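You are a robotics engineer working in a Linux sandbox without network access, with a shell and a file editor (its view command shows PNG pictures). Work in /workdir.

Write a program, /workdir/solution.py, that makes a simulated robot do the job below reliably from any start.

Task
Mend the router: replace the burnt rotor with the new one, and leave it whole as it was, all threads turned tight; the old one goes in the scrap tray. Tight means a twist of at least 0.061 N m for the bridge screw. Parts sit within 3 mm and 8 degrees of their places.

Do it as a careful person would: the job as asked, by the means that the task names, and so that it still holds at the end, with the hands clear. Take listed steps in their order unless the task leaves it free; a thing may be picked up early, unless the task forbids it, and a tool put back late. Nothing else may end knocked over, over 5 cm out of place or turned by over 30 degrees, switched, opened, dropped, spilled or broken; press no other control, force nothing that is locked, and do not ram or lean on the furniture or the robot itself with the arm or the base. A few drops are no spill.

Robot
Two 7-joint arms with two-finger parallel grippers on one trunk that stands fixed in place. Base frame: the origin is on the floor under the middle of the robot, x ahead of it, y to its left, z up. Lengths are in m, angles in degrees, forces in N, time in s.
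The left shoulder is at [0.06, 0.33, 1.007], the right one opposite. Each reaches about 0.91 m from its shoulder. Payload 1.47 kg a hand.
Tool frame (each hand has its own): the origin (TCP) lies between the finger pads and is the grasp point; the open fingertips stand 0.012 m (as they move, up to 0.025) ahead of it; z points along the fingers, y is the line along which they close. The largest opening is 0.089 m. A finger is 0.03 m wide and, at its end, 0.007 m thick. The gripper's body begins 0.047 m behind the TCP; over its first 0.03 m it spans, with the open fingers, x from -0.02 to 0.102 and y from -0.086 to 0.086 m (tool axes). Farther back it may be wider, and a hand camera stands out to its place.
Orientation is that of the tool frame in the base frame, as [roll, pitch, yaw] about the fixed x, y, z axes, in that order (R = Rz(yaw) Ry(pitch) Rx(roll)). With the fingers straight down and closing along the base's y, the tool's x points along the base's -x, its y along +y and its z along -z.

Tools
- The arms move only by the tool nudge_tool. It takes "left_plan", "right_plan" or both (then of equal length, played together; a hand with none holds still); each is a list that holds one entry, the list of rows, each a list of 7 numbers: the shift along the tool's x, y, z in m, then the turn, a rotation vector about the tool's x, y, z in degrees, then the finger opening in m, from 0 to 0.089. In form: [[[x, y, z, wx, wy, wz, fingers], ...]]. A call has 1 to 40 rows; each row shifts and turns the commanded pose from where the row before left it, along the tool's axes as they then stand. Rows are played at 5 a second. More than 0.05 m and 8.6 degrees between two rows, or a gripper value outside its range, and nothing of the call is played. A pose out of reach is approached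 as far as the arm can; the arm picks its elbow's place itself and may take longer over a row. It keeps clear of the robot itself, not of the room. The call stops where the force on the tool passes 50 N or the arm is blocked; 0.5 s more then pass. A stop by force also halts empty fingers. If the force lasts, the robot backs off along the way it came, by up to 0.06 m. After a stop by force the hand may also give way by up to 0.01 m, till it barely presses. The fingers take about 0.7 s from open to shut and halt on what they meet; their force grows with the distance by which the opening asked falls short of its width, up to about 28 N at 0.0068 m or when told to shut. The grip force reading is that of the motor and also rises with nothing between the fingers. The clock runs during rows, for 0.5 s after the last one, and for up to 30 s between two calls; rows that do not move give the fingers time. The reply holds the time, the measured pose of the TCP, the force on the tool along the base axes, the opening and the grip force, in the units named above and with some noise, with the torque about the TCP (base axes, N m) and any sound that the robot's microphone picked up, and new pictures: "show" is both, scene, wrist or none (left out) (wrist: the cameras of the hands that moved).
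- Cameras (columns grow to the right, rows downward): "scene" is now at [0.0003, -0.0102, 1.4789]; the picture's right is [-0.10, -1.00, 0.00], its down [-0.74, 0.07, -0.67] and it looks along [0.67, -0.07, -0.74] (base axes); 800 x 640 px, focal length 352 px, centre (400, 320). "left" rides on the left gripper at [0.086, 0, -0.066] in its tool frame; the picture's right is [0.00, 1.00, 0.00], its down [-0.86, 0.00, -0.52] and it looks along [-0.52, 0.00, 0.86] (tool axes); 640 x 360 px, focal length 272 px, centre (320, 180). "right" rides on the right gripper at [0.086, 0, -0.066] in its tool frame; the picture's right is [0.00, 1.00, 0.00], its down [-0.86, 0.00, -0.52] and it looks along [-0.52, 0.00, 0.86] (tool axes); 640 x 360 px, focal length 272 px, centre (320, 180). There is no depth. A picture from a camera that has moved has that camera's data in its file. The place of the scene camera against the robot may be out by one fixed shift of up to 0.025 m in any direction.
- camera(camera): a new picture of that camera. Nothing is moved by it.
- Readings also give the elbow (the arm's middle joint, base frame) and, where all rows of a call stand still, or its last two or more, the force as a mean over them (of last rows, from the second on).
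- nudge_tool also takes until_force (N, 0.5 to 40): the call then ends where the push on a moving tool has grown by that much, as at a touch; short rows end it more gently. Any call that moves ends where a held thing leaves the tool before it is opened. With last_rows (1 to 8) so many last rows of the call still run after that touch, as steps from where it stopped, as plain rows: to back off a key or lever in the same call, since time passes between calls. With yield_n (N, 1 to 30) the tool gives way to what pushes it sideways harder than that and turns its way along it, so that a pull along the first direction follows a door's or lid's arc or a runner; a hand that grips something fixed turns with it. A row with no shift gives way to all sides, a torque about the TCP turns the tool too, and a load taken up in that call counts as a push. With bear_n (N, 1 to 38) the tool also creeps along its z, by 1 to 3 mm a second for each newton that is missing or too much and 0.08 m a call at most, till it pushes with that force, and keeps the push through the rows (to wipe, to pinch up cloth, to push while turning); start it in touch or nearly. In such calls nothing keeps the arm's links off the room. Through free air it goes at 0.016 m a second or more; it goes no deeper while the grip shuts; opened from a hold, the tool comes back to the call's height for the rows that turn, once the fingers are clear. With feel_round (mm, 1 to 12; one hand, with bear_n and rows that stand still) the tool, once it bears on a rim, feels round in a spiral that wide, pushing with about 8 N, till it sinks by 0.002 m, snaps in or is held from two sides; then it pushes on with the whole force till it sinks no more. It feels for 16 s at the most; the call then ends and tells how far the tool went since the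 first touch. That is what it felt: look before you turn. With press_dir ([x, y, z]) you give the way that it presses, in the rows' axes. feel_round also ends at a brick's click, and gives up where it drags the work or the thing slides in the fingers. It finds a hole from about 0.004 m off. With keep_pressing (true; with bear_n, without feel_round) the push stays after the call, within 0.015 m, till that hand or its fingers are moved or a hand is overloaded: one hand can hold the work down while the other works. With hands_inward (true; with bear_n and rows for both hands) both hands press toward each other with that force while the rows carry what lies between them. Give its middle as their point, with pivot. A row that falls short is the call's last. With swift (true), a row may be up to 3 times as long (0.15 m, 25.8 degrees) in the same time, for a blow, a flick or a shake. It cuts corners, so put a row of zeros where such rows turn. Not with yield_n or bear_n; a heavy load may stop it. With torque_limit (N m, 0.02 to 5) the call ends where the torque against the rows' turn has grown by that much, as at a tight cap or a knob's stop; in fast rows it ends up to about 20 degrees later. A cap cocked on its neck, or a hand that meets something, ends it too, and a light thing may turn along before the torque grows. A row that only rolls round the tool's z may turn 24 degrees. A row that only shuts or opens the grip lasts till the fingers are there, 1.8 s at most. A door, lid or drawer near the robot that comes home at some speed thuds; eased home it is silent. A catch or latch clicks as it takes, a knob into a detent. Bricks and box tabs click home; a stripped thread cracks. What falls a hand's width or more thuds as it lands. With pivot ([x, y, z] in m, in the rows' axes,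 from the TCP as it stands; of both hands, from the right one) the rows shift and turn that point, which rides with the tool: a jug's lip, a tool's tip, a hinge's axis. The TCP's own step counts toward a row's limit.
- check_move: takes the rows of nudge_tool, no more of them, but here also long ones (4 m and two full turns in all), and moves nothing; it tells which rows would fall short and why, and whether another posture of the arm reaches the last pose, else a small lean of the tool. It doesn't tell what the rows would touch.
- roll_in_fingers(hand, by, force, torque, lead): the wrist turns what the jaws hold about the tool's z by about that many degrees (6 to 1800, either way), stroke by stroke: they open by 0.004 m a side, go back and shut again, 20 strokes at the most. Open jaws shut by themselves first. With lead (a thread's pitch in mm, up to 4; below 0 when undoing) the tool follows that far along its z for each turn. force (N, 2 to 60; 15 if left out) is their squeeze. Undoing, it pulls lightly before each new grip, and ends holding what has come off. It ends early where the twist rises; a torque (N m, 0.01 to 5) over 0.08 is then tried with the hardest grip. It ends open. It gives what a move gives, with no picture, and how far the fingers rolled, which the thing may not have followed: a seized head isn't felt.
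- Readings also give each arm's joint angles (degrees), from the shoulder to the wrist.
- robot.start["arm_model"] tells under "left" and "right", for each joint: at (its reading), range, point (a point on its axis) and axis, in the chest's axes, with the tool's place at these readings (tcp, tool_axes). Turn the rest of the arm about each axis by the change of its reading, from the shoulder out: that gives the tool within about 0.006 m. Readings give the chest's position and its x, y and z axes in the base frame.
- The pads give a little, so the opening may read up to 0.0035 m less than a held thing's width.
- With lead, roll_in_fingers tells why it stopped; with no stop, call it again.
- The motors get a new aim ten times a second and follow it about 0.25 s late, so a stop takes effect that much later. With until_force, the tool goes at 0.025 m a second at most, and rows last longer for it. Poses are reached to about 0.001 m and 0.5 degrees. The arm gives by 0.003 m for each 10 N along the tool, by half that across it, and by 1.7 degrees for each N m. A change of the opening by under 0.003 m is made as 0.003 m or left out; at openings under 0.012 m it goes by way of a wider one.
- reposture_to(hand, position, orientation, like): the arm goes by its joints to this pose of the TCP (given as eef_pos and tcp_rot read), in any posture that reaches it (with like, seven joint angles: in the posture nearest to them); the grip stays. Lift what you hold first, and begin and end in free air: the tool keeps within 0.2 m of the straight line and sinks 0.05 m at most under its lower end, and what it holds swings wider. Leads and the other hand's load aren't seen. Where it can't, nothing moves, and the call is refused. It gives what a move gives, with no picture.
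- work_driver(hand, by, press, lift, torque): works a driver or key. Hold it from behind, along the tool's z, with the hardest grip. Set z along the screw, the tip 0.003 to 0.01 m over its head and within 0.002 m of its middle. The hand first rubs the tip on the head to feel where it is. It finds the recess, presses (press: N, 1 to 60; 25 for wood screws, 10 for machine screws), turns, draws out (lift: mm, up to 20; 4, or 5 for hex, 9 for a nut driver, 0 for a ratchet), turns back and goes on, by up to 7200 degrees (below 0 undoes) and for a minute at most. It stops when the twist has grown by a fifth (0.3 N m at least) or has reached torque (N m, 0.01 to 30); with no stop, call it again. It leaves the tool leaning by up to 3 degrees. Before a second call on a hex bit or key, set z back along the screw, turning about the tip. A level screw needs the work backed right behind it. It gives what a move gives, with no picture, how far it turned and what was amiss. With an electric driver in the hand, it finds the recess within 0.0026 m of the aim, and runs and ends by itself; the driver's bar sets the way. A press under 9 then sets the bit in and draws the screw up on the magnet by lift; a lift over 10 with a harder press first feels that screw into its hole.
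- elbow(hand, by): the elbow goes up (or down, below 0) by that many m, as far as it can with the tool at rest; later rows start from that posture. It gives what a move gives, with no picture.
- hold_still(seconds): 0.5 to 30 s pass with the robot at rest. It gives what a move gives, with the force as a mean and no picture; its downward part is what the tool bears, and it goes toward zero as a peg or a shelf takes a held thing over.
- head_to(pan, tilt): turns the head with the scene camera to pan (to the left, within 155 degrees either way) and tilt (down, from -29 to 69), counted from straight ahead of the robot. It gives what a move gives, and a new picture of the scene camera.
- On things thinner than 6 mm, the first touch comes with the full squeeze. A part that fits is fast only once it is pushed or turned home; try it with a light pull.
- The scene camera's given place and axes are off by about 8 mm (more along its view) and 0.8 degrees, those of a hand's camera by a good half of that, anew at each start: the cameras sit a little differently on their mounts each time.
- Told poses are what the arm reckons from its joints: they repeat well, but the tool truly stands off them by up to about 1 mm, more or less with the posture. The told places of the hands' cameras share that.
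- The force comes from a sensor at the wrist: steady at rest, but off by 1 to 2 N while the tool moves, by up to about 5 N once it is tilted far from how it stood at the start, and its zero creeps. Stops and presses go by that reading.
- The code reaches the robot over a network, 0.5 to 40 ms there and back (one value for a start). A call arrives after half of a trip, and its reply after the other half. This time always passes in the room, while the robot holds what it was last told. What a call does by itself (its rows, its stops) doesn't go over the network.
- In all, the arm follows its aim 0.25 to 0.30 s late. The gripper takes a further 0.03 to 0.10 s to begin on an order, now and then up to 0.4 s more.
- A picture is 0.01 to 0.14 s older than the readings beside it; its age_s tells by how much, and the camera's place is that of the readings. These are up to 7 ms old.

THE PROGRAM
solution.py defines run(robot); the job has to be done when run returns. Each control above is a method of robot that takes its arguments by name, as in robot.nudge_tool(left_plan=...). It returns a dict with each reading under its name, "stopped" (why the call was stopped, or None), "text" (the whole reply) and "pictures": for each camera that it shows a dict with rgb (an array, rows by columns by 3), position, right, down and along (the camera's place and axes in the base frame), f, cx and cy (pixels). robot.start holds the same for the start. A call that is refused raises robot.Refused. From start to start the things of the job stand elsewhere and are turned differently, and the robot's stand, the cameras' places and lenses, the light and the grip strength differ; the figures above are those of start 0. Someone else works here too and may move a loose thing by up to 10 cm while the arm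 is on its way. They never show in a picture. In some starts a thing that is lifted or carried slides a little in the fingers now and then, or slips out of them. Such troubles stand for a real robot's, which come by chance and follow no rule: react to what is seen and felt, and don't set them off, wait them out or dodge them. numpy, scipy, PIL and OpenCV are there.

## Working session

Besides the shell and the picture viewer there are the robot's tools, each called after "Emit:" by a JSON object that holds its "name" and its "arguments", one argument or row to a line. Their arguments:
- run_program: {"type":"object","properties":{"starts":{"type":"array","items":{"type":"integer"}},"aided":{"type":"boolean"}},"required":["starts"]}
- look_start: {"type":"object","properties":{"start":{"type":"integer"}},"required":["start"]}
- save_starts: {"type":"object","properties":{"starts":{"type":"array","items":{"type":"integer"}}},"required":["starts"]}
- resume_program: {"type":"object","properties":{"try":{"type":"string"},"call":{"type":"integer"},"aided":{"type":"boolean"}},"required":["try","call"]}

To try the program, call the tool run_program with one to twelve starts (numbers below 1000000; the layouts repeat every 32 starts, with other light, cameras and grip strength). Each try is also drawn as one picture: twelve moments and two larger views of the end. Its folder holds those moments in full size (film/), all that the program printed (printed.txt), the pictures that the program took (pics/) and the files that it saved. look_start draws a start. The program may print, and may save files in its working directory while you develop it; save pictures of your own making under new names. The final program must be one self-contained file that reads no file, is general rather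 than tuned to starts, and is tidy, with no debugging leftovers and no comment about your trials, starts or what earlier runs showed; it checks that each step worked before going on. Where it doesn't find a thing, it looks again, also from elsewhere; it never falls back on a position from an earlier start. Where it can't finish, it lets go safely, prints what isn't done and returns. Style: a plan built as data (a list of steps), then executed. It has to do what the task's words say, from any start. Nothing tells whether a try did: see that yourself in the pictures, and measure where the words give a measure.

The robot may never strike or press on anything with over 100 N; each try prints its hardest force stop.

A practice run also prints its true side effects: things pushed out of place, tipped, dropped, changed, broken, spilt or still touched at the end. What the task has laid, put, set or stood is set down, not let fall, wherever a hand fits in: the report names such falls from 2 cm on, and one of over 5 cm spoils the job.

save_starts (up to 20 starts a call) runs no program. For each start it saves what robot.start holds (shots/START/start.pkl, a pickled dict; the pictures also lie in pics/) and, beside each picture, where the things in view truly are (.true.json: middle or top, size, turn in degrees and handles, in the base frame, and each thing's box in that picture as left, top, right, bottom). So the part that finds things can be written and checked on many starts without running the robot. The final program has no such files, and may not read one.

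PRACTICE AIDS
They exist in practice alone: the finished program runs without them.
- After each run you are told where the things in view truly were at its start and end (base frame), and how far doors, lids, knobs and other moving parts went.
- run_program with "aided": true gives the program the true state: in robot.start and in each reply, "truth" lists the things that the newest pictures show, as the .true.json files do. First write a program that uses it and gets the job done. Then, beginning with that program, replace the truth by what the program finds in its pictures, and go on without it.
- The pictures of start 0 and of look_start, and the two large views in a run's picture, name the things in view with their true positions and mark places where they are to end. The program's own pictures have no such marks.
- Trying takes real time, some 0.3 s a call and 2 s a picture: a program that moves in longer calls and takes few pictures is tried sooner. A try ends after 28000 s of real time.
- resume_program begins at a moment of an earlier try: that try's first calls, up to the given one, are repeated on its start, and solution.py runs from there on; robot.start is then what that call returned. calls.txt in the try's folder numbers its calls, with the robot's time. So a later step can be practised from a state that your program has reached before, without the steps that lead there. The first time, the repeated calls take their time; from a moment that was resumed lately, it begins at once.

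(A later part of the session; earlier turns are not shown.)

```bash
cd /workdir && sed -n 1,420p src/d_job.py
```

```text
# ---------------------------------------------------------------- the job

BENCH = 0.74
SURVEY = [pose((x, y, 1.08), 9, 15)
          for x, y in ((0.42, 0.22), (0.42, -0.08), (0.3, 0.07), (0.55, 0.1), (0.42, 0.45), (0.3, -0.25))]
PLATE = 0.1203       # from the bench to the top of the bridge's plate
HEAD = 0.0047        # from there to the top of a screw that is home
PITCH = 0.0007
SCREW_GAP = 0.013    # the opening that clears a screw's head
SWING = 48           # how far the driver is turned to either side
TIGHT = 0.16         # N m
SUNK = 0.00055       # a tip that lies so much under a screw's top is in its socket's mouth
SENSOR = 0.14        # from the TCP back to the wrist's force sensor
TRIES = 12


class Search:
    """Where a hole may lie, given where it was missed."""

    def __init__(self, spread, tolerance):
        ticks = np.arange(-20, 21) * 0.2 * MM
        self.spots = np.stack(np.meshgrid(ticks, ticks, [0.0], indexing='ij'), -1)[:, :, 0]
        self.odds = (1 + ((self.spots[..., :2] / spread) ** 2).sum(2) / 4) ** -3
        self.tolerance = tolerance
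        self.aim, self.drift = np.zeros(3), np.zeros(3)      # the drift is how far the hand lands off its aim

    def next(self):
        """Where to aim next."""
        chance = cv2.GaussianBlur(self.odds, (0, 0), self.tolerance / (0.4 * MM))
        self.aim = self.spots.reshape(-1, 3)[chance.argmax()] - self.drift
        return self.aim

    def missed(self, spot):
        away = np.linalg.norm(self.spots[..., :2] - spot[:2], axis=2)
        self.odds *= 1 - 0.8 * np.exp(-(away / self.tolerance) ** 4)
        self.drift += 0.4 * ((spot - self.aim) * LEVEL - self.drift)


class Way(NamedTuple):
    """How a thing is taken: the hand's yaw and lean, and the height of the grip over the thing's foot."""
    hand: Hand
    yaw: float
    lean: float
    grip: float

    def likeness(self, other):
        turn = abs(nearest(self.yaw, other.yaw) - other.yaw) + abs(self.lean - other.lean)
        return max(1 - turn / 40, 0) * (self.hand is other.hand) + 0.2 * (self.grip == other.grip)


class Job:
    """What is known of the bench, and the steps. Each step starts from what is known, so it can be tried anew."""

    def __init__(self, robot):
        self.left, self.right = Hand(robot, 'left'), Hand(robot, 'right')
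        self.places = {}      # the frame of each thing that rests somewhere
        self.former = {}      # the frame in which a thing rested last, when it has gone from there
        self.traces = {}      # the point near which to look for it
        self.seats = {}       # the frame of each part, and of the driver, when it is in its place
        self.fumbles = []     # the ways of taking a thing that have failed since the last grip
        self.screws = {}      # for each side, the point where its screw enters the bridge
        self.overview = []

    # ------------------------------------------------------------ the lie of the land

    @property
    def router(self):
        return self.places[BODY]

    def set_router(self, place, parts):
        self.places[BODY] = place
        self.seats.update({part: place @ frame(part.seat * UP) for part in (OLD_ROTOR, NEW_ROTOR, RING, BRIDGE, CAP)})
        self.places.update({part: self.seats[part] for part in parts})

    def on_bench(self, point):
        return point * LEVEL + origin(self.router) * UP

    def hand_for(self, thing):
        return self.right if thing is DRIVER else self.left

    def scenery(self, *without):
        loads = {hand.load: hand.carried for hand in (self.left, self.right) if hand.load}
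        return [(thing.shape, place) for thing, place in {**self.places, **loads}.items() if thing not in without]

    def room(self, goal, balls, *without):
        """The gap between the balls that cover a hand at this pose and the things around."""
        middles = apply(tool_frame(goal), balls[:, :3] * MM)
        return MM * min((distance(shape, apply(inverse(place), middles) / MM) - balls[:, 3]).min()
                        for shape, place in self.scenery(*without))

    def free_spot(self, hand, radius):
        """For a hand's load, the middle of a circle of bare bench that is in easy reach and away from other things."""
        thing, grid = hand.load, bench_grid(origin(self.router), 0.36)
        bare = colour_map('bench', self.overview, grid) > 0.35
        space = cv2.distanceTransform(np.pad(bare, 1).astype(np.uint8), cv2.DIST_L2, 5)[1:-1, 1:-1] * CELL
        hands = {hand, self.hand_for(thing)}
        wish = (0.15, 0.09, 0) if hands == {self.left} else (-0.05, 0.12, 0)
        for margin in (0.045, 0.03, 0.015, 0):
            spots = grid[space > radius + margin / 2]
            for shape, place in self.scenery(thing):
                spots = spots[distance(shape, apply(inverse(place), spots + 0.01 * UP) / MM) * MM > radius + margin]
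            costs = np.linalg.norm((apply(inverse(self.router), spots) - wish) * (1, 2.5, 0), axis=1)
            for spot in spots[costs.argsort()][::5]:
                goal = pose(spot + (thing.grip + thing.depth) * UP, yaw_of(self.router))
                in_reach = all(each.spare_reach(raised(goal, 0.17)) > 0.01 for each in hands)
                if in_reach and self.room(goal, hand_balls(WIDE), thing) > margin * 2 / 3:
                    return spot
        raise Trouble(f'there is no free spot for the {thing.name}')

    def high_way(self, hand, goal):
        """The poses that take an empty hand over everything."""
        tops = [thing.middle(place)[2] + thing.height / 2 for thing, place in self.places.items()]
        ends = []
        for end in (hand.goal, goal):
            poses = [raised(end, max([BENCH + 0.13, *tops]) + over - end[2]) for over in np.linspace(0.08, 0.052, 8)]
            ends.append(next((high for high in poses if hand.spare_reach(high) > 0), hand.within_reach(poses[-1])))
        return ends[int(hand.goal[2] > ends[0][2]):]

    def low_way(self, hand, goal):
        """The poses that keep a load clear of everything, but no higher, so that it can't fall far."""
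        way, balls = goal - hand.goal, hand.balls
        path = np.linspace(hand.goal, goal, int(np.linalg.norm(way[:2]) / 0.02 + np.linalg.norm(way[3:]) / 8) + 2)
        for step in path:
            step[2] += BENCH + 0.035 - min(apply(tool_frame(step), balls[:, :3] * MM)[:, 2] - balls[:, 3] * MM)
            while self.room(step, balls, hand.load) < 0.024:
                step[2] += 0.003
        path[0, 2] = max(path[0, 2], hand.goal[2] - 0.02)
        ranks = np.arange(len(path))
        path[:, 2] = (path[:, 2] - 0.02 * np.maximum(abs(ranks - ranks[:, None]) - 1, 0)).max(1)
        return [hand.within_reach(step) for step in path]

    def travel(self, hand, goal):
        """Takes the hand to a pose well above the goal."""
        self.engage(hand)
        hand.move(*(self.low_way if hand.load else self.high_way)(hand, goal), still=2)
        hand.settle()

    def gather(self, hand):
        """Takes a hand up and back, and its arm into the posture that its work starts from."""
        ready = READY[0] * hand.mirror
        with suppress(OutOfReach):
            hand.move(hand.rise_to(raised(ready, -0.06)), ready)
        hand.reposture(*READY)

    def withdraw(self, *hands):
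        for hand in hands or (self.left, self.right):
            if not hand.resting:
                self.gather(hand)
                hand.reposture(*REST)

    def engage(self, hand):
        """Leaves the bench to one hand."""
        self.withdraw(self.left if hand is self.right else self.right)
        if hand.resting:
            hand.reposture(*READY)

    # ------------------------------------------------------------ finding things

    def look_round(self, point, *without):
        """Pictures of a point of the bench from four sides."""
        hand, pictures = self.left, []
        self.engage(hand)
        for yaw, lean, back in ((10, 25, 0.08), (100, 0, 0), (190, 0, 0), (280, 20, 0.07)):
            view = hand.within_reach(pose(point + (0.285 if hand.load else 0.215) * UP - back * heading(yaw), yaw, lean), 0.01)
            with suppress(OutOfReach):
                hand.move(hand.rise_to(view), view, still=2)
            pictures.append(hand.look(self.scenery(*without)))
        return pictures

    def survey(self):
        """Finds the router from afar and then from close by, which also puts the camera's mount right."""
        hand, pictures = self.left, []
        self.places.clear()
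        self.engage(hand)
        for view in SURVEY:
            with suppress(OutOfReach):
                hand.move(view, still=2)
            pictures.append(hand.look())
            place = find(ROUTER, pictures, (0.62, 0.05, BENCH), 0.25) if len(pictures) > 1 else None
            if place is not None:
                break
        else:
            raise Trouble('the router is not to be seen')
        pictures += self.look_round(origin(place))
        place = fit(ROUTER.shape, upright(origin(place), yaw_of(place, 90, 180)), pictures, (10, 10, 5, 0, 0, 5), 20,
                    mount_slack=(4, 4, 4, 0.5, 0.5, 0.5))
        self.set_router(place, (OLD_ROTOR, RING, BRIDGE, CAP))
        for picture in pictures:
            picture.screens.append((ROUTER.shape, place))
        self.overview = pictures
        for thing in (NEW_ROTOR, TRAY, DRIVER):
            self.traces[thing] = origin(place)
            found = find(thing, pictures, origin(place), 0.36, thing.postures[:1])
            self.places[thing] = self.locate(thing) if found is None else found
        rack = origin(self.places[DRIVER])
        self.places[DRIVER] = self.seats[DRIVER] = upright(rack, bearing(origin(place) - self.right.shoulder) - 180)
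        self.places[RACK] = upright(self.on_bench(rack), yaw_of(place))
        for picture in pictures:
            picture.screens += [([cylinder(20, 0, 120)], self.places[thing]) for thing in (NEW_ROTOR, DRIVER)]
            picture.screens += [(TRAY.shape, self.places[TRAY])]

    def recognise(self, thing, point):
        """Looks round a point, and returns the frame that fits a thing best and how sure that is.

        The thing may stand or lie on the bench, be where it was, stick over its seat or have fallen on the housing.
        """
        axis, earlier = origin(self.router), self.overview if thing in self.former else ()
        point = apply(self.router, np.maximum(apply(inverse(self.router), point), (-1, -0.1, 0)) * LEVEL)
        pictures = self.look_round(point, TRAY)
        guesses = [(find(thing, pictures, point, 0.3, [posture], earlier), 0) for posture in thing.postures]
        if thing in self.seats:
            stack = [frame(rise * UP) @ self.seats[thing] for rise in np.arange(0, thing.entry + 0.004, 0.002)]
            cocked = [place @ frame(turn=(*tilt, 0)) for place in stack[1::2] for tilt in circle(11) + circle(22, 12)]
            guesses += [(self.former.get(thing), 0), (best_of(thing.shape, stack, pictures, 1), 0),
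                        (best_of(thing.shape, cocked, pictures, 2), 0.03)]
        if earlier and np.linalg.norm(point - axis) < 0.07:
            guesses.append((find(thing, pictures, axis, 0.05, thing.perches), 0.06))
        guesses = [(guess, doubt) for guess, doubt in guesses if guess is not None]
        for guess, doubt in list(guesses):
            for slack in (1, 2):
                guess = fit(thing.shape, guess, pictures, slack * np.array([3, 3, 3, 6, 6, thing.period / 60]))
                guesses.append((guess, doubt + 0.03 + 0.01 * slack))
        scores = [evidence(thing, guess, pictures, earlier, axis) - doubt for guess, doubt in guesses]
        return (guesses[np.argmax(scores)][0], max(scores)) if guesses else (SAME, 0)

    def locate(self, thing):
        """Looks for a thing that has gone, from several places; what is seen from afar is looked at from close by."""
        for shift in [(0, 0), *circle(0.15, 4)]:
            point = self.traces[thing] + (*shift, 0)
            place, score = self.recognise(thing, point)
            if score > 0.2 and np.linalg.norm((thing.middle(place) - point)[:2]) > (0.12 if score > 0.3 else 0.04):
                place, score = self.recognise(thing, thing.middle(place))
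            if score > 0.3:
                return thing.turned_like(place, self.former.get(thing, place))
        raise Trouble(f'the {thing.name} is not to be seen')

    def lose(self, thing):
        self.former[thing] = self.places.pop(thing)
        self.traces[thing] = thing.middle(self.former[thing])

    def holder(self, thing):
        return next((hand for hand in (self.left, self.right) if hand.load is thing), None)

    def rests(self, thing):
        """Whether a thing is out of the hands; one that has gone is looked for."""
        if thing not in self.places and not self.holder(thing):
            self.places[thing] = self.locate(thing)
        return thing in self.places

    def off_seat(self, thing):
        """How far a resting thing is to the side of its seat, and over it."""
        x, y, z = origin(inverse(self.seats[thing]) @ self.places[thing])
        return np.hypot(x, y), z

    def is_free(self, thing, place):
        """Whether a thing at this place is away from its seat."""
        return np.linalg.norm(origin(place - self.seats[thing])[:2]) > 0.02

    def refind(self, thing):
        """Looks whether a thing still stands on the bench where it was, and notes where it is."""
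        last, pictures = self.places[thing], [self.left.look(self.scenery(thing))]
        ground = upright(self.on_bench(origin(last)), yaw_of(last))
        place = fit(thing.shape, ground, pictures, (10, 10, 0, 0, 0, thing.period / 18))
        if support(thing.shape, place, pictures, 2) < 0.35:
            place = find(thing, pictures, origin(ground), 0.13)
        if place is None:
            self.lose(thing)
            raise Trouble(f'the {thing.name} has gone')
        way = np.linalg.norm(origin(place - last)[:2])
        if way > 0.003 or thing is NEW_ROTOR:
            self.places[thing] = thing.turned_like(place, last)
        if way > 0.012:
            raise Trouble(f'the {thing.name} has moved')

    # ------------------------------------------------------------ taking things

    def grip_pose(self, thing, place, way, turn=0):
        """The pose that has the pads on a thing, with the fingertips over the bench."""
        point, tilt = apply(place, way.grip * UP), np.radians(way.lean)
        tips = point[2] - (FINGER - thing.depth) * np.cos(tilt) - 0.015 * abs(np.sin(tilt))
        goal = pose_with(thing.depth * UP, point, nearest(way.yaw + turn, way.hand.middle_yaw), way.lean)
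        return raised(goal, max(origin(self.router)[2] + 0.002 - tips, 0))

    def ways_when_standing(self, thing, place):
        """The ways to take a standing thing, each with a cost; awkward ones only away from its seat."""
        seat, ways, awkward = self.seats[thing], [(yaw_of(place), 0), (yaw_of(place) + 180, 0)], []
        free = self.is_free(thing, place)
        if thing is DRIVER:
            ways = [(yaw_of(seat), lean) for lean in range(-20, -65, -5)]
        elif thing in ROTORS:
            turns = sorted(range(-90, 200, 15), key=abs)
            ways = [(yaw_of(seat) + turn, lean) for lean in (0, 12, 24, 36) for turn in turns][:None if free else 1]
        elif free:
            awkward = product(yaw_of(place) + np.arange(0, 360, 90 if thing is BRIDGE else 15), range(-30, 31, 15))
        costs = {(yaw, lean): 0.022 + 1e-4 * abs(lean) for yaw, lean in awkward}
        costs.update({way: 0.015 * rank / len(ways) for rank, way in enumerate(ways)})
        return {Way(self.hand_for(thing), *way, thing.grip): cost for way, cost in costs.items()}

    def ways_when_toppled(self, thing, place):
        """The same for a toppled thing; cheapest are the ways after which its own hand can stand it up."""
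        costs, grips = {}, (thing.grip + 0.004, *thing.other_grips)
        leans = np.linspace(-70 if thing.period else -60, 30, 7)
        yaws = bearing(place[:3, 2]) + np.arange(0, 180 if tilt_of(place) > 170 else 1, 30)
        for hand, side, yaw, lean, grip in product((self.left, self.right), BOTH, yaws, leans, grips):
            own, stand = hand is self.hand_for(thing), lean + side * tilt_of(place)
            if own and thing is not OLD_ROTOR and within(stand, STANDING, 5):
                cost = 1e-4 * abs(stand)
            else:
                cost = (0.015 if own else 0.025) + 2e-4 * abs(abs(stand) - 90)
            costs[Way(hand, yaw + 90 - 90 * side, lean, grip)] = cost + 0.018 * (grip != grips[0])
        return costs

    def best_way(self, thing, place):
        """The way to take a thing that is easy on the arm, has room and is unlike those that failed, with its merit."""
        fallen = tilt_of(place) > (40 if thing.period else 15)
        costs = (self.ways_when_toppled if fallen else self.ways_when_standing)(thing, place)
        stands = [(place, 0), (frame(0.12 * UP) @ place, 0)]      # where it is to be reached, and at what turn
        if thing is DRIVER and not fallen:
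            stands += [(self.head(side), SWING * i) for side in BOTH for i in BOTH]

        def merit(way):
            goals = [self.grip_pose(thing, stand, way, turn) for stand, turn in stands]
            room = self.room(goals[0], hand_balls(thing.width_for(place, way) + 0.02), thing)
            failed = sum(way.likeness(fumble) for fumble in self.fumbles)
            return way.hand.ease(goals) + min(4 * room, room, 0.025) - 0.02 * failed - costs[way]

        best = max(costs, key=merit)
        return best, merit(best)

    def take(self, thing):
        """Gets a thing from wherever it is into its hand, held so that it can be put in, and returns that hand."""
        for _ in range(4):
            hand = self.pick_up(thing) if self.rests(thing) else self.holder(thing)
            if thing in ROTORS:
                self.look_in_hand(hand)
            if hand is self.hand_for(thing) and hand.holds_well:
                return hand
            self.put_down(hand)
        raise Trouble(f'there is no good grip on the {thing.name}')

    def pick_up(self, thing):
        """Takes a thing up; one that stands on the bench is looked at on the way, as someone may have moved it."""
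        first = self.places[thing]
        way = self.best_way(thing, first)[0]
        hand, wide = way.hand, thing.width_for(first, way) + 0.02
        self.fumbles.append(way)

        def over(height):
            turn = yaw_of(self.places[thing], yaw_of(first)) - yaw_of(first)
            return raised(self.grip_pose(thing, self.places[thing], way, turn), height)

        hand.opening = min(wide + np.clip(2 * self.room(over(0), hand_balls(wide), thing), -0.01, 0), WIDE)
        heights = 0.03 + thing.height - thing.grip + np.arange(0, 0.1, 0.01)
        hover = max(heights, key=lambda height: min(self.room(over(height), hand_balls(wide), thing), 0.01))
        self.travel(hand, over(0))
        if hand is self.left and tilt_of(first) < 5 and (first - self.router)[2, 3] < 0.004:
            self.refind(thing)
            hand.move(over(hover + 0.003), still=2)
            self.refind(thing)
        hand.move(over(hover), still=2)
        self.grasp(hand, thing, over(0))
        self.fumbles.clear()
        self.lift(hand, 0.04 if self.is_free(thing, first) else max(thing.entry + 0.008, 0.04))
        return hand

    def grasp(self, hand, thing, goal):
        """Comes down round a thing and shuts the fingers on it; a picture then tells how it looks in the hand."""
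        place = self.places[thing]
        self.lose(thing)
        if hand.feel(goal[2] - hand.goal[2], 3, 3 * MM):
            if hand.position[2] > goal[2] + 0.007:
                raise Trouble(f'the fingers met something on their way round the {thing.name}')
            hand.move(raised(hand.goal, 0.002))
        if not thing.width - 0.003 < hand.fingers(SHUT) < 2 * thing.radius + 0.002:
            raise Trouble(f'the fingers did not get the {thing.name}')
        held = inverse(hand.tool) @ place
        pads = pads_frame(thing, held)
        local = inverse(pads) @ held
        hand.load, hand.held = thing, pads @ upright(origin(local) * UP, nearest(0, yaw_of(local), 15))
        hand.width, hand.last_lean, hand.heard, hand.close_mount = hand.read('opening'), goal[4], '', hand.mount.copy()
        if hand is self.left:
            picture = hand.look(self.scenery(thing), hand.close_mount)
            fit(thing.shape, hand.carried, [picture], (0,) * 6, mount_slack=(2, 2, 2, 0, 0, 0))

    def lift(self, hand, height):
        """Draws the load up; where it catches, eases it down and tries again a little to the side."""
        thing, start = hand.load, hand.goal
        search, axes = Search((1.2 * MM, 0.4 * MM), 0.8 * MM), upright((0, 0, 0), start[3])
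        for _ in range(12):
            if not hand.feel(start[2] + height - hand.goal[2], thing.pull, 3 * MM):
                return
            search.missed(search.aim)
            eased = raised(start, max(hand.goal[2] - start[2] - 0.004, 0))
            hand.move(raised(hand.goal, eased[2] - hand.goal[2]), eased + np.r_[apply(axes, search.next()), 0, 0])
        hand.feel(start[2] - hand.goal[2], 4)
        hand.let_go()
        raise Trouble(f'the {thing.name} does not come free')

    def look_in_hand(self, hand):
        """Follows a load that has slid between the pads, or swivelled there toward the plumb line."""
        if hand is self.right:
            return
        thing, place, picture = hand.load, hand.carried, hand.look(self.scenery(hand.load), hand.close_mount)
        pads = inverse(hand.held) @ pads_frame(thing, hand.held)
        plumbs, hand.last_lean = np.array([hand.last_lean, hand.goal[4]]) - hand.upright_lean, hand.goal[4]
        swivels = np.arange(min(*plumbs, 0) - 8, max(*plumbs, 0) + 9, 4) if thing in ROTORS else (0,)
        guesses = [moved(place, frame(turn=(0, swivel, 0)) @ frame(slide * MM * UP), pads)
                   for slide in range(-21, 7, 3) for swivel in swivels]
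        seen = fit(thing.shape, best_of(thing.shape, guesses, [picture], 1), [picture], (0, 0, 2, 0, 2, 0), 2, pads)
        change = inverse(place @ pads) @ seen @ pads
        better = support(thing.shape, seen, [picture]) > support(thing.shape, place, [picture]) + 0.02
        if better and abs(change[0, 2]) > 0.05:
            hand.held = inverse(hand.tool) @ seen
        elif better and abs(change[2, 3]) > 0.0015:
            hand.held = hand.held @ frame(change[2, 3] * UP)

    # ------------------------------------------------------------ putting things

    def release(self, hand, place):
        """Lets go of the load, and makes sure by a picture that it stays there."""
```

```bash
cd /workdir && sed -n 421,1000p src/d_job.py
```

```text
        thing = hand.load
        self.places[thing] = place
        hand.let_go()
        hand.move(raised(hand.goal, 0.05), step=0.02, still=2)
        if support(thing.shape, place, [hand.look(self.scenery(thing))], 4 if hand is self.left else 12) < 0.25:
            self.lose(thing)
            raise Trouble(f'the {thing.name} did not stay where it was put')

    def carrying_yaw(self, hand, point):
        """The hand's yaw, along the router's, that stands the load on a point within reach and as it stood at first."""
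        def merit(yaw):
            goal = hand.carry_pose(point + (hand.load.entry + 0.03) * UP, yaw)
            as_before = (tool_frame(goal) @ hand.held)[:3, 1] @ seat[:3, 1]
            return hand.ease([goal]) + 1e-3 * as_before

        seat = self.seats[hand.load]
        return max((yaw_of(seat), yaw_of(seat) + 180), key=merit)

    def put_down(self, hand):
        """Stands the load on the bench, or the driver in its rack; what the hand can't stand up, it lays down."""
        if hand is not self.hand_for(hand.load) or not within(hand.upright_lean, STANDING):
            return self.lay_down(hand)
        if hand.load is DRIVER:
            return self.insert(hand)
        spot = self.free_spot(hand, hand.load.radius)
        yaw = self.carrying_yaw(hand, spot)
        self.travel(hand, hand.carry_pose(spot, yaw))
        self.look_in_hand(hand)
        hand.move(hand.carry_pose(spot + 0.025 * UP, yaw))
        if not hand.feel(-0.035, 2.5, 1.5 * MM):
            raise Trouble(f'the {hand.load.name} did not meet the bench')
        self.release(hand, upright(self.on_bench(origin(hand.carried)), yaw_of(hand.carried)))

    def lay_down(self, hand):
        """Lays the load on a free spot so that it comes to rest there, turned so that it can be taken well."""
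        thing = hand.load
        spot = self.free_spot(hand, max(thing.radius, thing.height / 2))
        tilt = 90 if not thing.period else 0 if abs(hand.upright_lean) < 113 else 180
        lean = np.clip(hand.upright_lean - tilt * np.sign(hand.upright_lean), *STANDING)

        def merit(goal):
            afterwards = self.best_way(thing, tool_frame(goal) @ hand.held)[1]
            return hand.ease([raised(goal, 0.1)]) + min(self.room(goal, hand.balls, thing), 0.01) + afterwards

        goal = max((pose_with(thing.middle(hand.held), spot + thing.radius * UP, hand.middle_yaw + turn, lean)
                    for turn in range(-160, 161, 20)), key=merit)
        self.travel(hand, goal)
        if not hand.feel(goal[2] - hand.goal[2] - 0.03, 2.5, 2 * MM):
            raise Trouble(f'the {thing.name} did not meet the bench')
        self.traces[thing] = spot
        hand.let_go()
        hand.move(raised(hand.goal, 0.08), step=0.02)
        self.gather(hand)

    def set_aside(self, thing):
        if not (self.rests(thing) and self.off_seat(thing)[0] > 0.06):
            self.put_down(self.take(thing))

    def put_in(self, thing):
        if not (self.rests(thing) and np.less(self.off_seat(thing), (0.003, thing.home)).all()):
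            self.insert(self.take(thing))

    def insert(self, hand):
        """Feels the way into the load's seat by light touches, pushing harder only where it is guided."""
        thing, point = hand.load, origin(self.seats[hand.load])
        yaw = self.carrying_yaw(hand, point)
        self.travel(hand, hand.carry_pose(point, yaw))
        self.look_in_hand(hand)
        seat, search, height = upright(point, yaw), Search((1.0 * MM, 0.6 * MM), 0.6 * MM), thing.entry + 0.015
        for _ in range(30):
            above = hand.carry_pose(apply(seat, search.next() + height * UP), yaw)
            hand.move(hand.rise_to(above), above, step=0.02)
            hand.feel(-height - 0.005, 2)
            if 0.003 < hand.offset(seat)[2] < thing.guided:
                hand.feel(-hand.offset(seat)[2] - 0.005, 7)
            if hand.offset(seat)[2] > thing.home:
                self.look_in_hand(hand)
            if hand.offset(seat)[2] < thing.home:
                return self.release(hand, self.seats[thing])
            search.missed(hand.offset(seat))
            height = hand.offset(seat)[2] + 0.003
        if thing in (RING, BRIDGE, CAP):
            self.put_down(hand)
        raise Trouble(f'the {thing.name} does not go in')

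    def press_cap(self):
        hand = self.left
        goal = pose(origin(self.seats[CAP]) + (CAP.height + FINGER) * UP, hand.goal[3])
        self.travel(hand, goal)
        hand.fingers(SHUT)
        for force in (25, 38):
            hand.move(raised(goal, 0.02))
            pressed = hand.feel(-0.045, force)
            if 'snap' in hand.heard:
                break
        if hand.position[2] > goal[2] + 0.005 or not (pressed or 'snap' in hand.heard):
            raise Trouble('the cap does not go home')
        hand.move(raised(goal, 0.04))

    # ------------------------------------------------------------ the scrap tray

    def in_tray(self):
        x, y, z = OLD_ROTOR.middle(inverse(self.places[TRAY]) @ self.places[OLD_ROTOR])
        return abs(x) < 0.06 and abs(y) < 0.035 and z < 0.035 and toppled(self.places[OLD_ROTOR])

    def scrap(self):
        """Stands the burnt rotor's foot in the tray and lowers its head, letting it swivel between the pads."""
        self.rests(TRAY)
        if self.rests(OLD_ROTOR) and self.in_tray():
            return
        hand, flat = self.take(OLD_ROTOR), np.radians(80)
        side, last_leans = (1, range(-56, 1, 14)) if hand.upright_lean > -25 else (-1, (0, 14))
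        pads = origin(pads_frame(OLD_ROTOR, hand.held))
        length = np.linalg.norm(origin(hand.held) - pads)

        def laying(way, lean, tilt, foot=0.055):
            """The pose in which the rotor slopes down to the tray's floor, with its foot so far along a way."""
            point = origin(self.places[TRAY]) + (foot - length * np.sin(tilt)) * heading(way)
            yaw = nearest(way + 90 + 90 * side, hand.middle_yaw)
            return pose_with(pads, point + (0.008 + length * np.cos(tilt)) * UP, yaw, lean)

        def first_pose(way, lean):
            tilt = np.clip(side * (hand.upright_lean - lean), 28, 75)
            return laying(way, hand.upright_lean - side * tilt, np.radians(tilt))

        def merit(askew, end, lean):
            way = yaw_of(self.places[TRAY]) + end + askew
            first, last = first_pose(way, lean), laying(way, lean, flat)
            room = min(self.room(goal, hand_balls(0.032), TRAY, OLD_ROTOR) for goal in (first, last))
            return hand.ease([raised(first, 0.04), last]) + min(room, 0.03) - 4e-4 * abs(askew) - 1e-4 * abs(lean + 28)

        askew, end, lean = max(product(range(-18, 19, 6), (0, 180), last_leans), key=lambda way: merit(*way))
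        way = yaw_of(self.places[TRAY]) + end + askew
        views = (pose(first_pose(way, lean)[:3] + 0.08 * heading(way + 90 * i), first_pose(way, lean)[3], -28) for i in BOTH)
        self.travel(hand, max(views, key=hand.spare_reach))
        self.refind(TRAY)
        self.travel(hand, first_pose(way, lean))
        hand.move(raised(first_pose(way, lean), 0.035))
        if not hand.feel(-0.05, 3, 1.5 * MM):
            raise Trouble('the burnt rotor did not meet the floor of the tray')
        point = apply(hand.tool, pads) - origin(self.places[TRAY])
        tilt = min(np.arccos(min((point[2] - 0.005) / length, 1)), flat)
        foot, leans = point @ heading(way) + length * np.sin(tilt), np.linspace(hand.goal[4], lean, 36)
        rows = [hand.row(laying(way, between, angle, np.interp(angle, (0.85, flat), (foot, 0.055))))
                for between, angle in zip(leans, np.linspace(tilt, flat, 36))]
        if hand.play(rows, until_force=12):
            hand.resync()
        self.traces[OLD_ROTOR] = origin(self.places[TRAY])
        hand.let_go(0.008)
        hand.move(raised(hand.goal, 0.08), step=0.02, still=2)
        place = find(OLD_ROTOR, [hand.look(self.scenery(TRAY))], self.traces[OLD_ROTOR], 0.045, OLD_ROTOR.postures[1:])
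        self.places[OLD_ROTOR] = self.locate(OLD_ROTOR) if place is None else place
        if not self.in_tray():
            raise Trouble('the burnt rotor does not lie in the tray')

    # ------------------------------------------------------------ the screws, by hand

    def screw_pose(self, side, turn=0, rise=0.5 * MM):
        """The fingers stand off to the outside, clear of the bridge's boss."""
        return pose_with((0.01 * side, 0, FINGER), self.screws[side] + rise * UP, yaw_of(self.router) + turn)

    def reach_screw(self, side, opening):
        hand, above = self.left, self.screw_pose(side, 0, 0.018)
        if np.linalg.norm(hand.position - above[:3]) > 0.1:
            self.travel(hand, above)
        hand.move(hand.rise_to(above))
        hand.opening = opening
        hand.move(above, still=3)

    def straddle(self, side):
        """Sets the fingertips on the bridge's plate to both sides of a screw, and returns the plate's height."""
        hand = self.left
        self.reach_screw(side, 0.016)
        if not hand.feel(-0.024, 2, 0.7 * MM) or abs(hand.position[2] - self.screw_pose(side, 0, 0)[2]) > 0.0035:
            raise Trouble('the fingertips did not meet the bridge beside its screw')
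        plate = hand.position[2] - FINGER
        hand.move(raised(hand.goal, 0.5 * MM))
        if not 0.006 < hand.fingers(SHUT) < 0.0095:
            raise Trouble('the fingers did not get the screw')
        hand.fingers(SCREW_GAP)
        return plate

    def feel_screw(self, side):
        """Finds the plate with the fingertips, and the screw by where the shut fingers pull the hand."""
        hand = self.left
        self.screws[side] = apply(self.router, (side * SCREW_SPAN, 0, PLATE))
        self.screws[side][2] = self.straddle(side)
        normals, offsets = [], []
        for turn in (-30, 30, -30, 30):
            hand.move(self.screw_pose(side, turn))
            hand.fingers(SHUT)
            normals.append(hand.tool[:2, 1])
            offsets.append(normals[-1] @ apply(hand.tool, (0.01 * side, 0, FINGER))[:2])
            hand.fingers(SCREW_GAP)
        self.screws[side][:2] = np.linalg.lstsq(normals, offsets, rcond=None)[0]
        if len(self.screws) == 2:
            middle = (self.screws[1] + self.screws[-1]) / 2 - PLATE * UP
            yaw = (bearing(self.screws[1] - self.screws[-1]) + yaw_of(self.router)) / 2
            self.set_router(upright(middle, yaw), (OLD_ROTOR, RING, BRIDGE))

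    def twirl(self, side, strokes, way):
        """Turns a screw between the fingertips, a sixth of a turn a stroke; going in, they press it down."""
        hand, rise = self.left, (0.5 if way > 0 else 1.3) * MM
        hand.move(self.screw_pose(side, -30 * way, rise))
        rows = []
        for _ in range(strokes):
            rows += [hand.row(hand.goal, SHUT)]
            rows += [hand.row(self.screw_pose(side, turn * way)) for turn in (-10, 10, 30, 30)]
            rows += [hand.row(hand.goal, SCREW_GAP)]
            rows += [hand.row(self.screw_pose(side, turn * way, rise)) for turn in (10, -10, -30, -30)]
        hand.play(rows, swift=True)

    def thread_holds(self):
        hand, start = self.left, self.left.goal
        if hand.fingers(SHUT) < 0.006:
            raise Trouble('the screw is not between the fingers')
        holds = hand.feel(0.005, 8) or hand.position[2] < start[2] + 0.002
        if holds:
            hand.move(start, step=MM)
        hand.fingers(SCREW_GAP)
        return holds

    def head_gap(self, side):
        """How far a screw's head stands off the bridge, by a touch on its top."""
        self.reach_screw(side, SHUT)
        if not self.left.feel(-0.016, 2, 0.7 * MM):
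            raise Trouble('the screw is not in its hole')
        return self.left.position[2] - self.screw_pose(side, 0, HEAD)[2]

    def undo_screw(self, side):
        if self.left.position[2] > self.screw_pose(side)[2] + 0.003:
            self.straddle(side)
        for strokes in (40, 8, 8):
            self.twirl(side, strokes, 1)
            if not self.thread_holds():
                return
        raise Trouble('the screw does not come out')

    def run_screw_in(self, side):
        gap = 0.0045
        for _ in range(4):
            self.screws[side][2] = self.straddle(side)
            self.twirl(side, round(6 * gap / PITCH) + 3, -1)
            gap = self.head_gap(side)
            if gap < 0.0004:
                return
        raise Trouble('the screw does not go in')

    # ------------------------------------------------------------ the screws, with the driver

    def head(self, side):
        """The frame on top of a screw's head, with the yaw of the hand that holds the driver."""
        return upright(self.screws[side] + HEAD * UP, yaw_of(self.seats[DRIVER]))

    def peck(self, head, spot):
        """Presses the driver's tip on a spot of a screw's head; returns where it rests, and the force before."""
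        hand = self.right
        above = hand.carry_pose(apply(head, spot), yaw_of(head) + SWING)
        hand.move(hand.rise_to(above), above, step=0.01, still=3)
        unloaded = hand.read('mean force')
        if not hand.feel(-spot[2] - 0.008, 2, 0.7 * MM):
            raise Trouble('the driver did not meet the screw')
        hand.move(raised(hand.goal, -1.5 * MM))
        return hand.offset(head), unloaded

    def twist(self):
        """The twist on the driver. Taken about the line from its tip to the wrist's sensor, it is free of side loads."""
        hand = self.right
        tip, sensor = origin(hand.carried), apply(hand.tool, -SENSOR * UP)
        torque = hand.read('torque') + np.cross(hand.position - tip, hand.read('force'))
        return torque @ (sensor - tip) / (sensor - tip)[2]

    def stroke(self, head, unloaded):
        """Turns the driver in the socket's mouth, where it drops in and takes the screw along; tells if that is tight."""
        hand, spot = self.right, origin(self.right.carried)
        for turn in range(SWING - 6, -SWING - 1, -6):
            push = hand.read('force') - unloaded
            spot = np.r_[spot[:2] + 0.25 * MM * push[:2], origin(hand.carried)[2] - 1.8 * MM]
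            hand.move(hand.carry_pose(spot, yaw_of(head) + turn), still=5)
            tight = self.twist() > TIGHT
            if tight:
                break
        hand.move(hand.carry_pose(spot + 1.8 * MM * UP, yaw_of(head) + turn + 6))
        return tight

    def tighten(self, side):
        """Pecks at the screw's head till the tip sinks into the socket's mouth, and turns it there."""
        hand, head = self.take(DRIVER), self.head(side)
        search = Search((1.1 * MM, 1.1 * MM), 0.75 * MM)
        self.travel(hand, hand.carry_pose(origin(head), yaw_of(head) + SWING))
        low, high = sorted((self.peck(head, (0, 0.002 * i, 0.032))[0] for i in BOTH), key=lambda tip: tip[2])
        if high[2] > 0.011:
            hand.held = hand.held @ frame(-high[2] * UP)
            self.insert(hand)
            raise Trouble('the driver has slid in the fingers')
        if SUNK < high[2] - low[2] < 0.0033:
            head = head @ frame(low * LEVEL)
        tops = [high[2]]
        for _ in range(30):
            top = max(tops[-3:])
            tip, unloaded = self.peck(head, search.next() + (top + 0.003) * UP)
            if tip[2] > top - SUNK:
                tops.append(tip[2])
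            elif self.stroke(head, unloaded):
                self.screws[-side] += apply(head, tip * LEVEL) - origin(self.head(side))
                return hand.move(raised(hand.goal, 0.015), step=0.003)
            elif -0.0035 < hand.offset(head)[2] - top < -0.002:
                continue
            search.missed(tip)
        raise Trouble('the screw does not get tight')

    # ------------------------------------------------------------ troubles

    def back_off(self, trouble):
        """Notes a load that has gone, opens fingers that carry nothing, and takes the hands clear."""
        for hand in (self.left, self.right):
            if hand.resting:
                continue
            if hand.load:
                with suppress(Trouble):
                    hand.fingers(SHUT)
                self.traces[hand.load] = origin(hand.carried)
            if hand.opening == SHUT and not (hand.load and hand.gripping):
                hand.let_go(0.008)
            if hand.spare_reach(raised(hand.goal, 0.04)) > 0:
                hand.feel(0.04, 10, 4 * MM)
            if not hand.load or isinstance(trouble, OutOfReach):
                self.gather(hand)

    def give_up(self):
        """Puts down what the hands hold and takes them away."""
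        for hand in (self.left, self.right):
            if hand.load:
                self.put_down(hand)
        self.withdraw()


PLAN = [
    ('find the router and the things round it', Job.survey),
    ('set the cap aside', Job.set_aside, CAP),
    ('find the first screw', Job.feel_screw, 1),
    ('undo the first screw', Job.undo_screw, 1),
    ('find the second screw', Job.feel_screw, -1),
    ('undo the second screw', Job.undo_screw, -1),
    ('set the bridge aside', Job.set_aside, BRIDGE),
    ('set the brush ring aside', Job.set_aside, RING),
    ('lay the burnt rotor in the scrap tray', Job.scrap),
    ('put the new rotor in', Job.put_in, NEW_ROTOR),
    ('put the brush ring on', Job.put_in, RING),
    ('put the bridge on', Job.put_in, BRIDGE),
    ('run the first screw in', Job.run_screw_in, 1),
    ('run the second screw in', Job.run_screw_in, -1),
    ('tighten the first screw', Job.tighten, 1),
    ('tighten the second screw', Job.tighten, -1),
    ('put the driver back', Job.put_in, DRIVER),
    ('put the cap on', Job.put_in, CAP),
    ('press the cap home', Job.press_cap),
    ('take the hands away', Job.withdraw),
]


def attempt(job, step, *arguments):
    """Tries a step till it works; returns None then, or else the last trouble."""
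    for _ in range(TRIES):
        try:
            step(job, *arguments)
            return None
        except Trouble as error:
            trouble = error
        with suppress(Trouble):
            job.back_off(trouble)
    return trouble


def run(robot):
    job = Job(robot)
    for number, (name, *step) in enumerate(PLAN):
        trouble = attempt(job, *step)
        if trouble:
            attempt(job, Job.give_up)
            print(f'Could not {name}: {trouble}.')
            print('Not done:', '; '.join(entry[0] for entry in PLAN[number:]))
            return
    print('The router is mended.')
```

```bash
cd /workdir && cat harness.py | head -150; awk 'length>120 {print FILENAME": "FNR": "length}' src/*.py; python -m pyflakes solution.py 2>&1 | head
```

```text
# ======================================================================= development harness
import sys, pickle as _pk, base64 as _b64, traceback as _tb, time as _time
np.set_printoptions(precision=4, suppress=True, linewidth=200)
class _D: calls=0; pics=0; step=0; truth={}; t=0; log=None; job=None
def _log(*a):
    print(*a, file=_D.log); _D.log.flush()
def _six(F): return '[%s | %s]' % (' '.join('%.2f'%v for v in F[:3,3]*1e3), ' '.join('%.2f'%v for v in Rotation.from_matrix(F[:3,:3]).as_rotvec(degrees=True)))
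def _truth(reply):
    seen={}
    for t in reply.get('truth') or []:
        if 'centre' not in t: continue
        seen.setdefault(t['name'],[]).append((*t['centre'],t['yaw'],t['tilt']))
    for n,v in seen.items():
        if _D.truth.get(n)!=v and n!='leaflet': _log('        T',n,v)
        _D.truth[n]=v
class _Robot:
    def __init__(s, robot): s._r=robot; s.start=robot.start; s.Refused=robot.Refused
    def __getattr__(s, name):
        f=getattr(s._r,name)
        def call(**kw):
            r=_D.reply=f(**kw); _D.calls+=1; _D.t=r.get('time_s',_D.t)
            side='left' if 'left_plan' in kw or kw.get('camera')=='left' or kw.get('hand')=='left' else 'right'
            if name=='nudge_tool':
                h=getattr(_D.job,side); g=lambda k:np.array(r[f'{side}_{k}']); rows=kw[side+'_plan'][0]
                who=[f.name for f in _tb.extract_stack()[:-1] if f.name not in('run','play','<genexpr>','call','_dev_run','<module>','wrapped')][-2:]
                tool=frame(g('eef_pos'), Rotation.from_euler('xyz', g('tcp_rot'), True).as_rotvec(True))
                _log('%4d %6.1f %-24s %s n%-2d'%(_D.calls,_D.t,'.'.join(who),side[0],len(rows)),g('eef_pos'),'y%.0f l%.0f'%tuple(h.goal[3:]),'e',np.round((g('eef_pos')-h.goal[:3])*1e3,1),
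                     'F',g('force'),'T',g('torque'),'g',g('opening'),'J%s'%np.round(g('joint angles')).astype(int) if len(rows)>10 and who[-1]=='move' else '',r.get('heard',''),(r['stopped'] or '')[14:70])
            if name=='reposture_to': _log('%4d %6.1f reposture'%(_D.calls,_D.t),side[0],np.array(r[f'{side}_eef_pos']),'J',np.round(r[f'{side}_joint angles']).astype(int),'E',np.round(r[f'{side}_elbow'],2),r['stopped'] or '')
            _truth(r); return r
        return call
_look=Hand.look
def _dev_look(self,*a,**k):
    p=_look(self,*a,**k); _D.pics+=1; name='p%02d_%03d.pkl'%(_D.step,_D.pics); p.name=name
    _pk.dump(dict(_D.reply['pictures'][self.side],tool=self.tool,mount=self.mount.copy(),screens=p.screens,truth=_D.reply.get('truth'),opening=self.read('opening'),held=self.held if self.load else None,load=self.load and self.load.name,close=self.close_mount.copy()),open(name,'wb'))
    _log('     picture',name); return p
Hand.look=_dev_look
_find=find
def find(thing,pictures,*a,**k):
    t0=_time.process_time(); r=_find(thing,pictures,*a,**k)
    _log('     find',thing.name,None if r is None else (_six(r),'support %.2f'%_support(thing.shape,r,pictures,2)),'%.1fs'%(_time.process_time()-t0)); return r
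_lih=Job.look_in_hand
def _dev_lih(self,hand):
    before=hand.held.copy(); _D.fit=None; _lih(self,hand); g=frame(hand.load.grip*UP)
    if _D.fit is not None: _log('     HELD',hand.load.name,'change',_six(inverse(hand.tool@before@g)@_D.fit@g),'' if np.allclose(before,hand.held) else 'TAKEN')
_fit=fit
def fit(*a,**k):
    _D.fit=_fit(*a,**k); return _D.fit
_support=support
def support(*a,**k):
    r=_support(*a,**k); who=sys._getframe(1).f_code.co_name
    if who in('release','locate','look_in_hand'): _log('     support',who,'%.2f'%r,_six(a[1]) if who=='locate' else '')
    return r
_gap=Job.head_gap
def _dev_gap(self,side):
    r=_gap(self,side); _log('     GAP %.2f'%(r*1e3)); return r
Job.head_gap=_dev_gap
_lift=Job.lift
_D.lifts={}
def _dev_lift(self,hand,height):
    name=hand.load.name; n=_D.lifts[name]=_D.lifts.get(name,0)+1
    _log('     GRASP',name,_six(hand.held),'mount',_six(inverse(hand.mount)@hand.close_mount))
    h=_DROPS.pop(_D.step,None)
    if h and h<0:
        _log('     INJECTED SLIDE'); print('injected slide',name,'step',_D.step,'h',h); load,hand.load=hand.load,None
        hand.fingers(hand.width+0.008); hand.move(raised(hand.goal,-h*MM),step=0.005); hand.fingers(SHUT); hand.load=load; h=None
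    _lift(self,hand,height)
    if h:
        hand.move(hand.within_reach(raised(hand.goal,h*MM-height)),step=0.02)
        _log('     INJECTED DROP'); print('injected',name,'step',_D.step,'h',h)
        hand.play([hand.row(hand.goal,min(hand.read('opening')+0.012,WIDE)) for _ in range(4)]+[hand.row(hand.goal,SHUT) for _ in range(6)])
Job.lift=_dev_lift
_travel=Job.travel
_D.fest={}; _D.rng=np.random.default_rng(0)
def _dev_travel(self,hand,goal):
    if hand.load and _D.fest.get(_D.step):
        self.engage(hand); path=self.low_way(hand,goal)
        if len(path)>4:
            _D.fest[_D.step]-=1; name=hand.load.name; k=int(_D.rng.integers(1,len(path)+1))
            rows=[r for g in path[:k] for r in hand.rows(g,0.04)]; wide=min(hand.read('opening')+0.012,WIDE)
            for r in rows[-2:]: r[6]=float(wide)
            _log('     INJECTED DROP'); print('drop',name,_D.step,'%d/%d'%(k,len(path)),'h%d'%(1e3*(origin(hand.aim@hand.held)[2]-BENCH)))
            hand.play(rows+[hand.row(hand.goal,wide) for _ in range(3)]+[hand.row(hand.goal,SHUT) for _ in range(6)])
    _travel(self,hand,goal)
Job.travel=_dev_travel
_evidence=evidence
def evidence(thing,place,*a):
    r=_evidence(thing,place,*a)
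    if r>0.15: _log('     evidence %.2f'%r,np.round(thing.middle(place)*1e3),'tilt %.0f'%tilt_of(place))
    return r
_locate=Job.locate
def _dev_locate(self,thing):
    r=_locate(self,thing); n={'cap':'router cap','bridge':'bearing bridge','driver':'hex screwdriver'}.get(thing.name,thing.name); t=_D.truth.get(n)
    if t:
        d=np.linalg.norm(thing.middle(r)-t[0][:3])*1e3; _log('     LOCATED',thing.name,'d %.0f tilt %.0f true'%(d,tilt_of(r)),t[0])
        if d>6 or abs(tilt_of(r)-t[0][4])>8: print('  LOCATED BADLY d%.0f tilt %.0f'%(d,tilt_of(r)),t[0])
    return r
Job.locate=_dev_locate
Job.look_in_hand=_dev_lih
_missed=Search.missed
def _dev_missed(self,spot): _log('     MISSED',np.round(spot*1e3,2)); _missed(self,spot)
Search.missed=_dev_missed
_twist=Job.twist
def _dev_twist(self):
    r=_twist(self); _log('     TWIST %.3f'%r); return r
Job.twist=_dev_twist
_THINGS={t.name:t for t in globals().values() if isinstance(t,Thing)}
class _P(_pk.Pickler):
    def persistent_id(s,o):
        if isinstance(o,Thing): return 'T'+o.name
        if isinstance(o,_Robot): return 'R'
        if isinstance(o,dict) and 'left_eef_pos' in o: return 'S'
def _save(job,name):
    def flat(o): return {k:v for k,v in o.__dict__.items()}
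    st={k:v for k,v in job.__dict__.items() if k not in('left','right','overview','fumbles')}
    st['_hands']={s:flat(getattr(job,s)) for s in('left','right')}
    st['_over']=[(cv2.imencode('.jpg',p.rgb,[1,92])[1].tobytes(),p.told,p.focal,p.middle,p.screens) for p in job.overview]
    st['_calls']=_D.calls
    _P(open(name,'wb')).dump(st)
def _restore(job,robot,blob):
    import io
    class U(_pk.Unpickler):
        def persistent_load(s,i): return robot if i=='R' else robot.start if i=='S' else _THINGS[i[1:]]
    st=U(io.BytesIO(_b64.b64decode(blob))).load()
    for s,d in st.pop('_hands').items(): getattr(job,s).__dict__.update(d)
    job.overview[:]=[Picture(dict(rgb=cv2.imdecode(np.frombuffer(b,np.uint8),1),position=T[:3,3],right=T[:3,0],down=T[:3,1],along=T[:3,2],f=f,cx=m[0]+.5,cy=m[1]+.5),job.left.mount,sc) for b,T,f,m,sc in st.pop('_over')]
    _D.calls=st.pop('_calls'); job.__dict__.update(st)
def _wrap(number,name,step):
    def wrapped(job,*a):
        _D.step=number
        if not hasattr(_D,'done%d'%number): _save(job,'s%02d.pk'%number); setattr(_D,'done%d'%number,1)
        _log('=== %d %s (call %d, t %.0f)'%(number,name,_D.calls,_D.t))
        try: return step(job,*a)
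        except Exception as e:
            _log('!!!',repr(e) if isinstance(e,Trouble) else _tb.format_exc())
            if not (_FEST and 'has slipped' in str(e)): print('! %d t%.0f'%(number,_D.t),str(e)[:70])
            raise
    return wrapped
_run=run
_init=Job.__init__
def _dev_init(self,robot):
    _D.job=self; _init(self,robot)
    if _RESUME: _restore(self,robot,_RESUME)
    if _RESUME and _SYNC:
        for h in (self.left,self.right):
            sg=1 if h.side=='left' else -1; h.load=None; h.opening=float(h.read('opening'))
            h.goal=pose(h.position,h.middle_yaw+sg*h.read('joint angles')[6]); h.resync()
        if _SYNC in _THINGS and _THINGS[_SYNC] in self.places: self.lose(_THINGS[_SYNC])
src/a_base.py: 165: 122
src/a_base.py: 184: 121
src/a_base.py: 192: 156
src/a_base.py: 204: 149
src/a_base.py: 215: 123
src/a_base.py: 217: 132
src/a_base.py: 226: 127
src/b_vision.py: 104: 121
src/b_vision.py: 188: 129
src/c_hand.py: 88: 123
src/c_hand.py: 115: 121
src/c_hand.py: 117: 122
src/d_job.py: 164: 127
src/d_job.py: 554: 125
src/d_job.py: 687: 121
src/d_job.py: 694: 122
python3.13: No module named pyflakes
```

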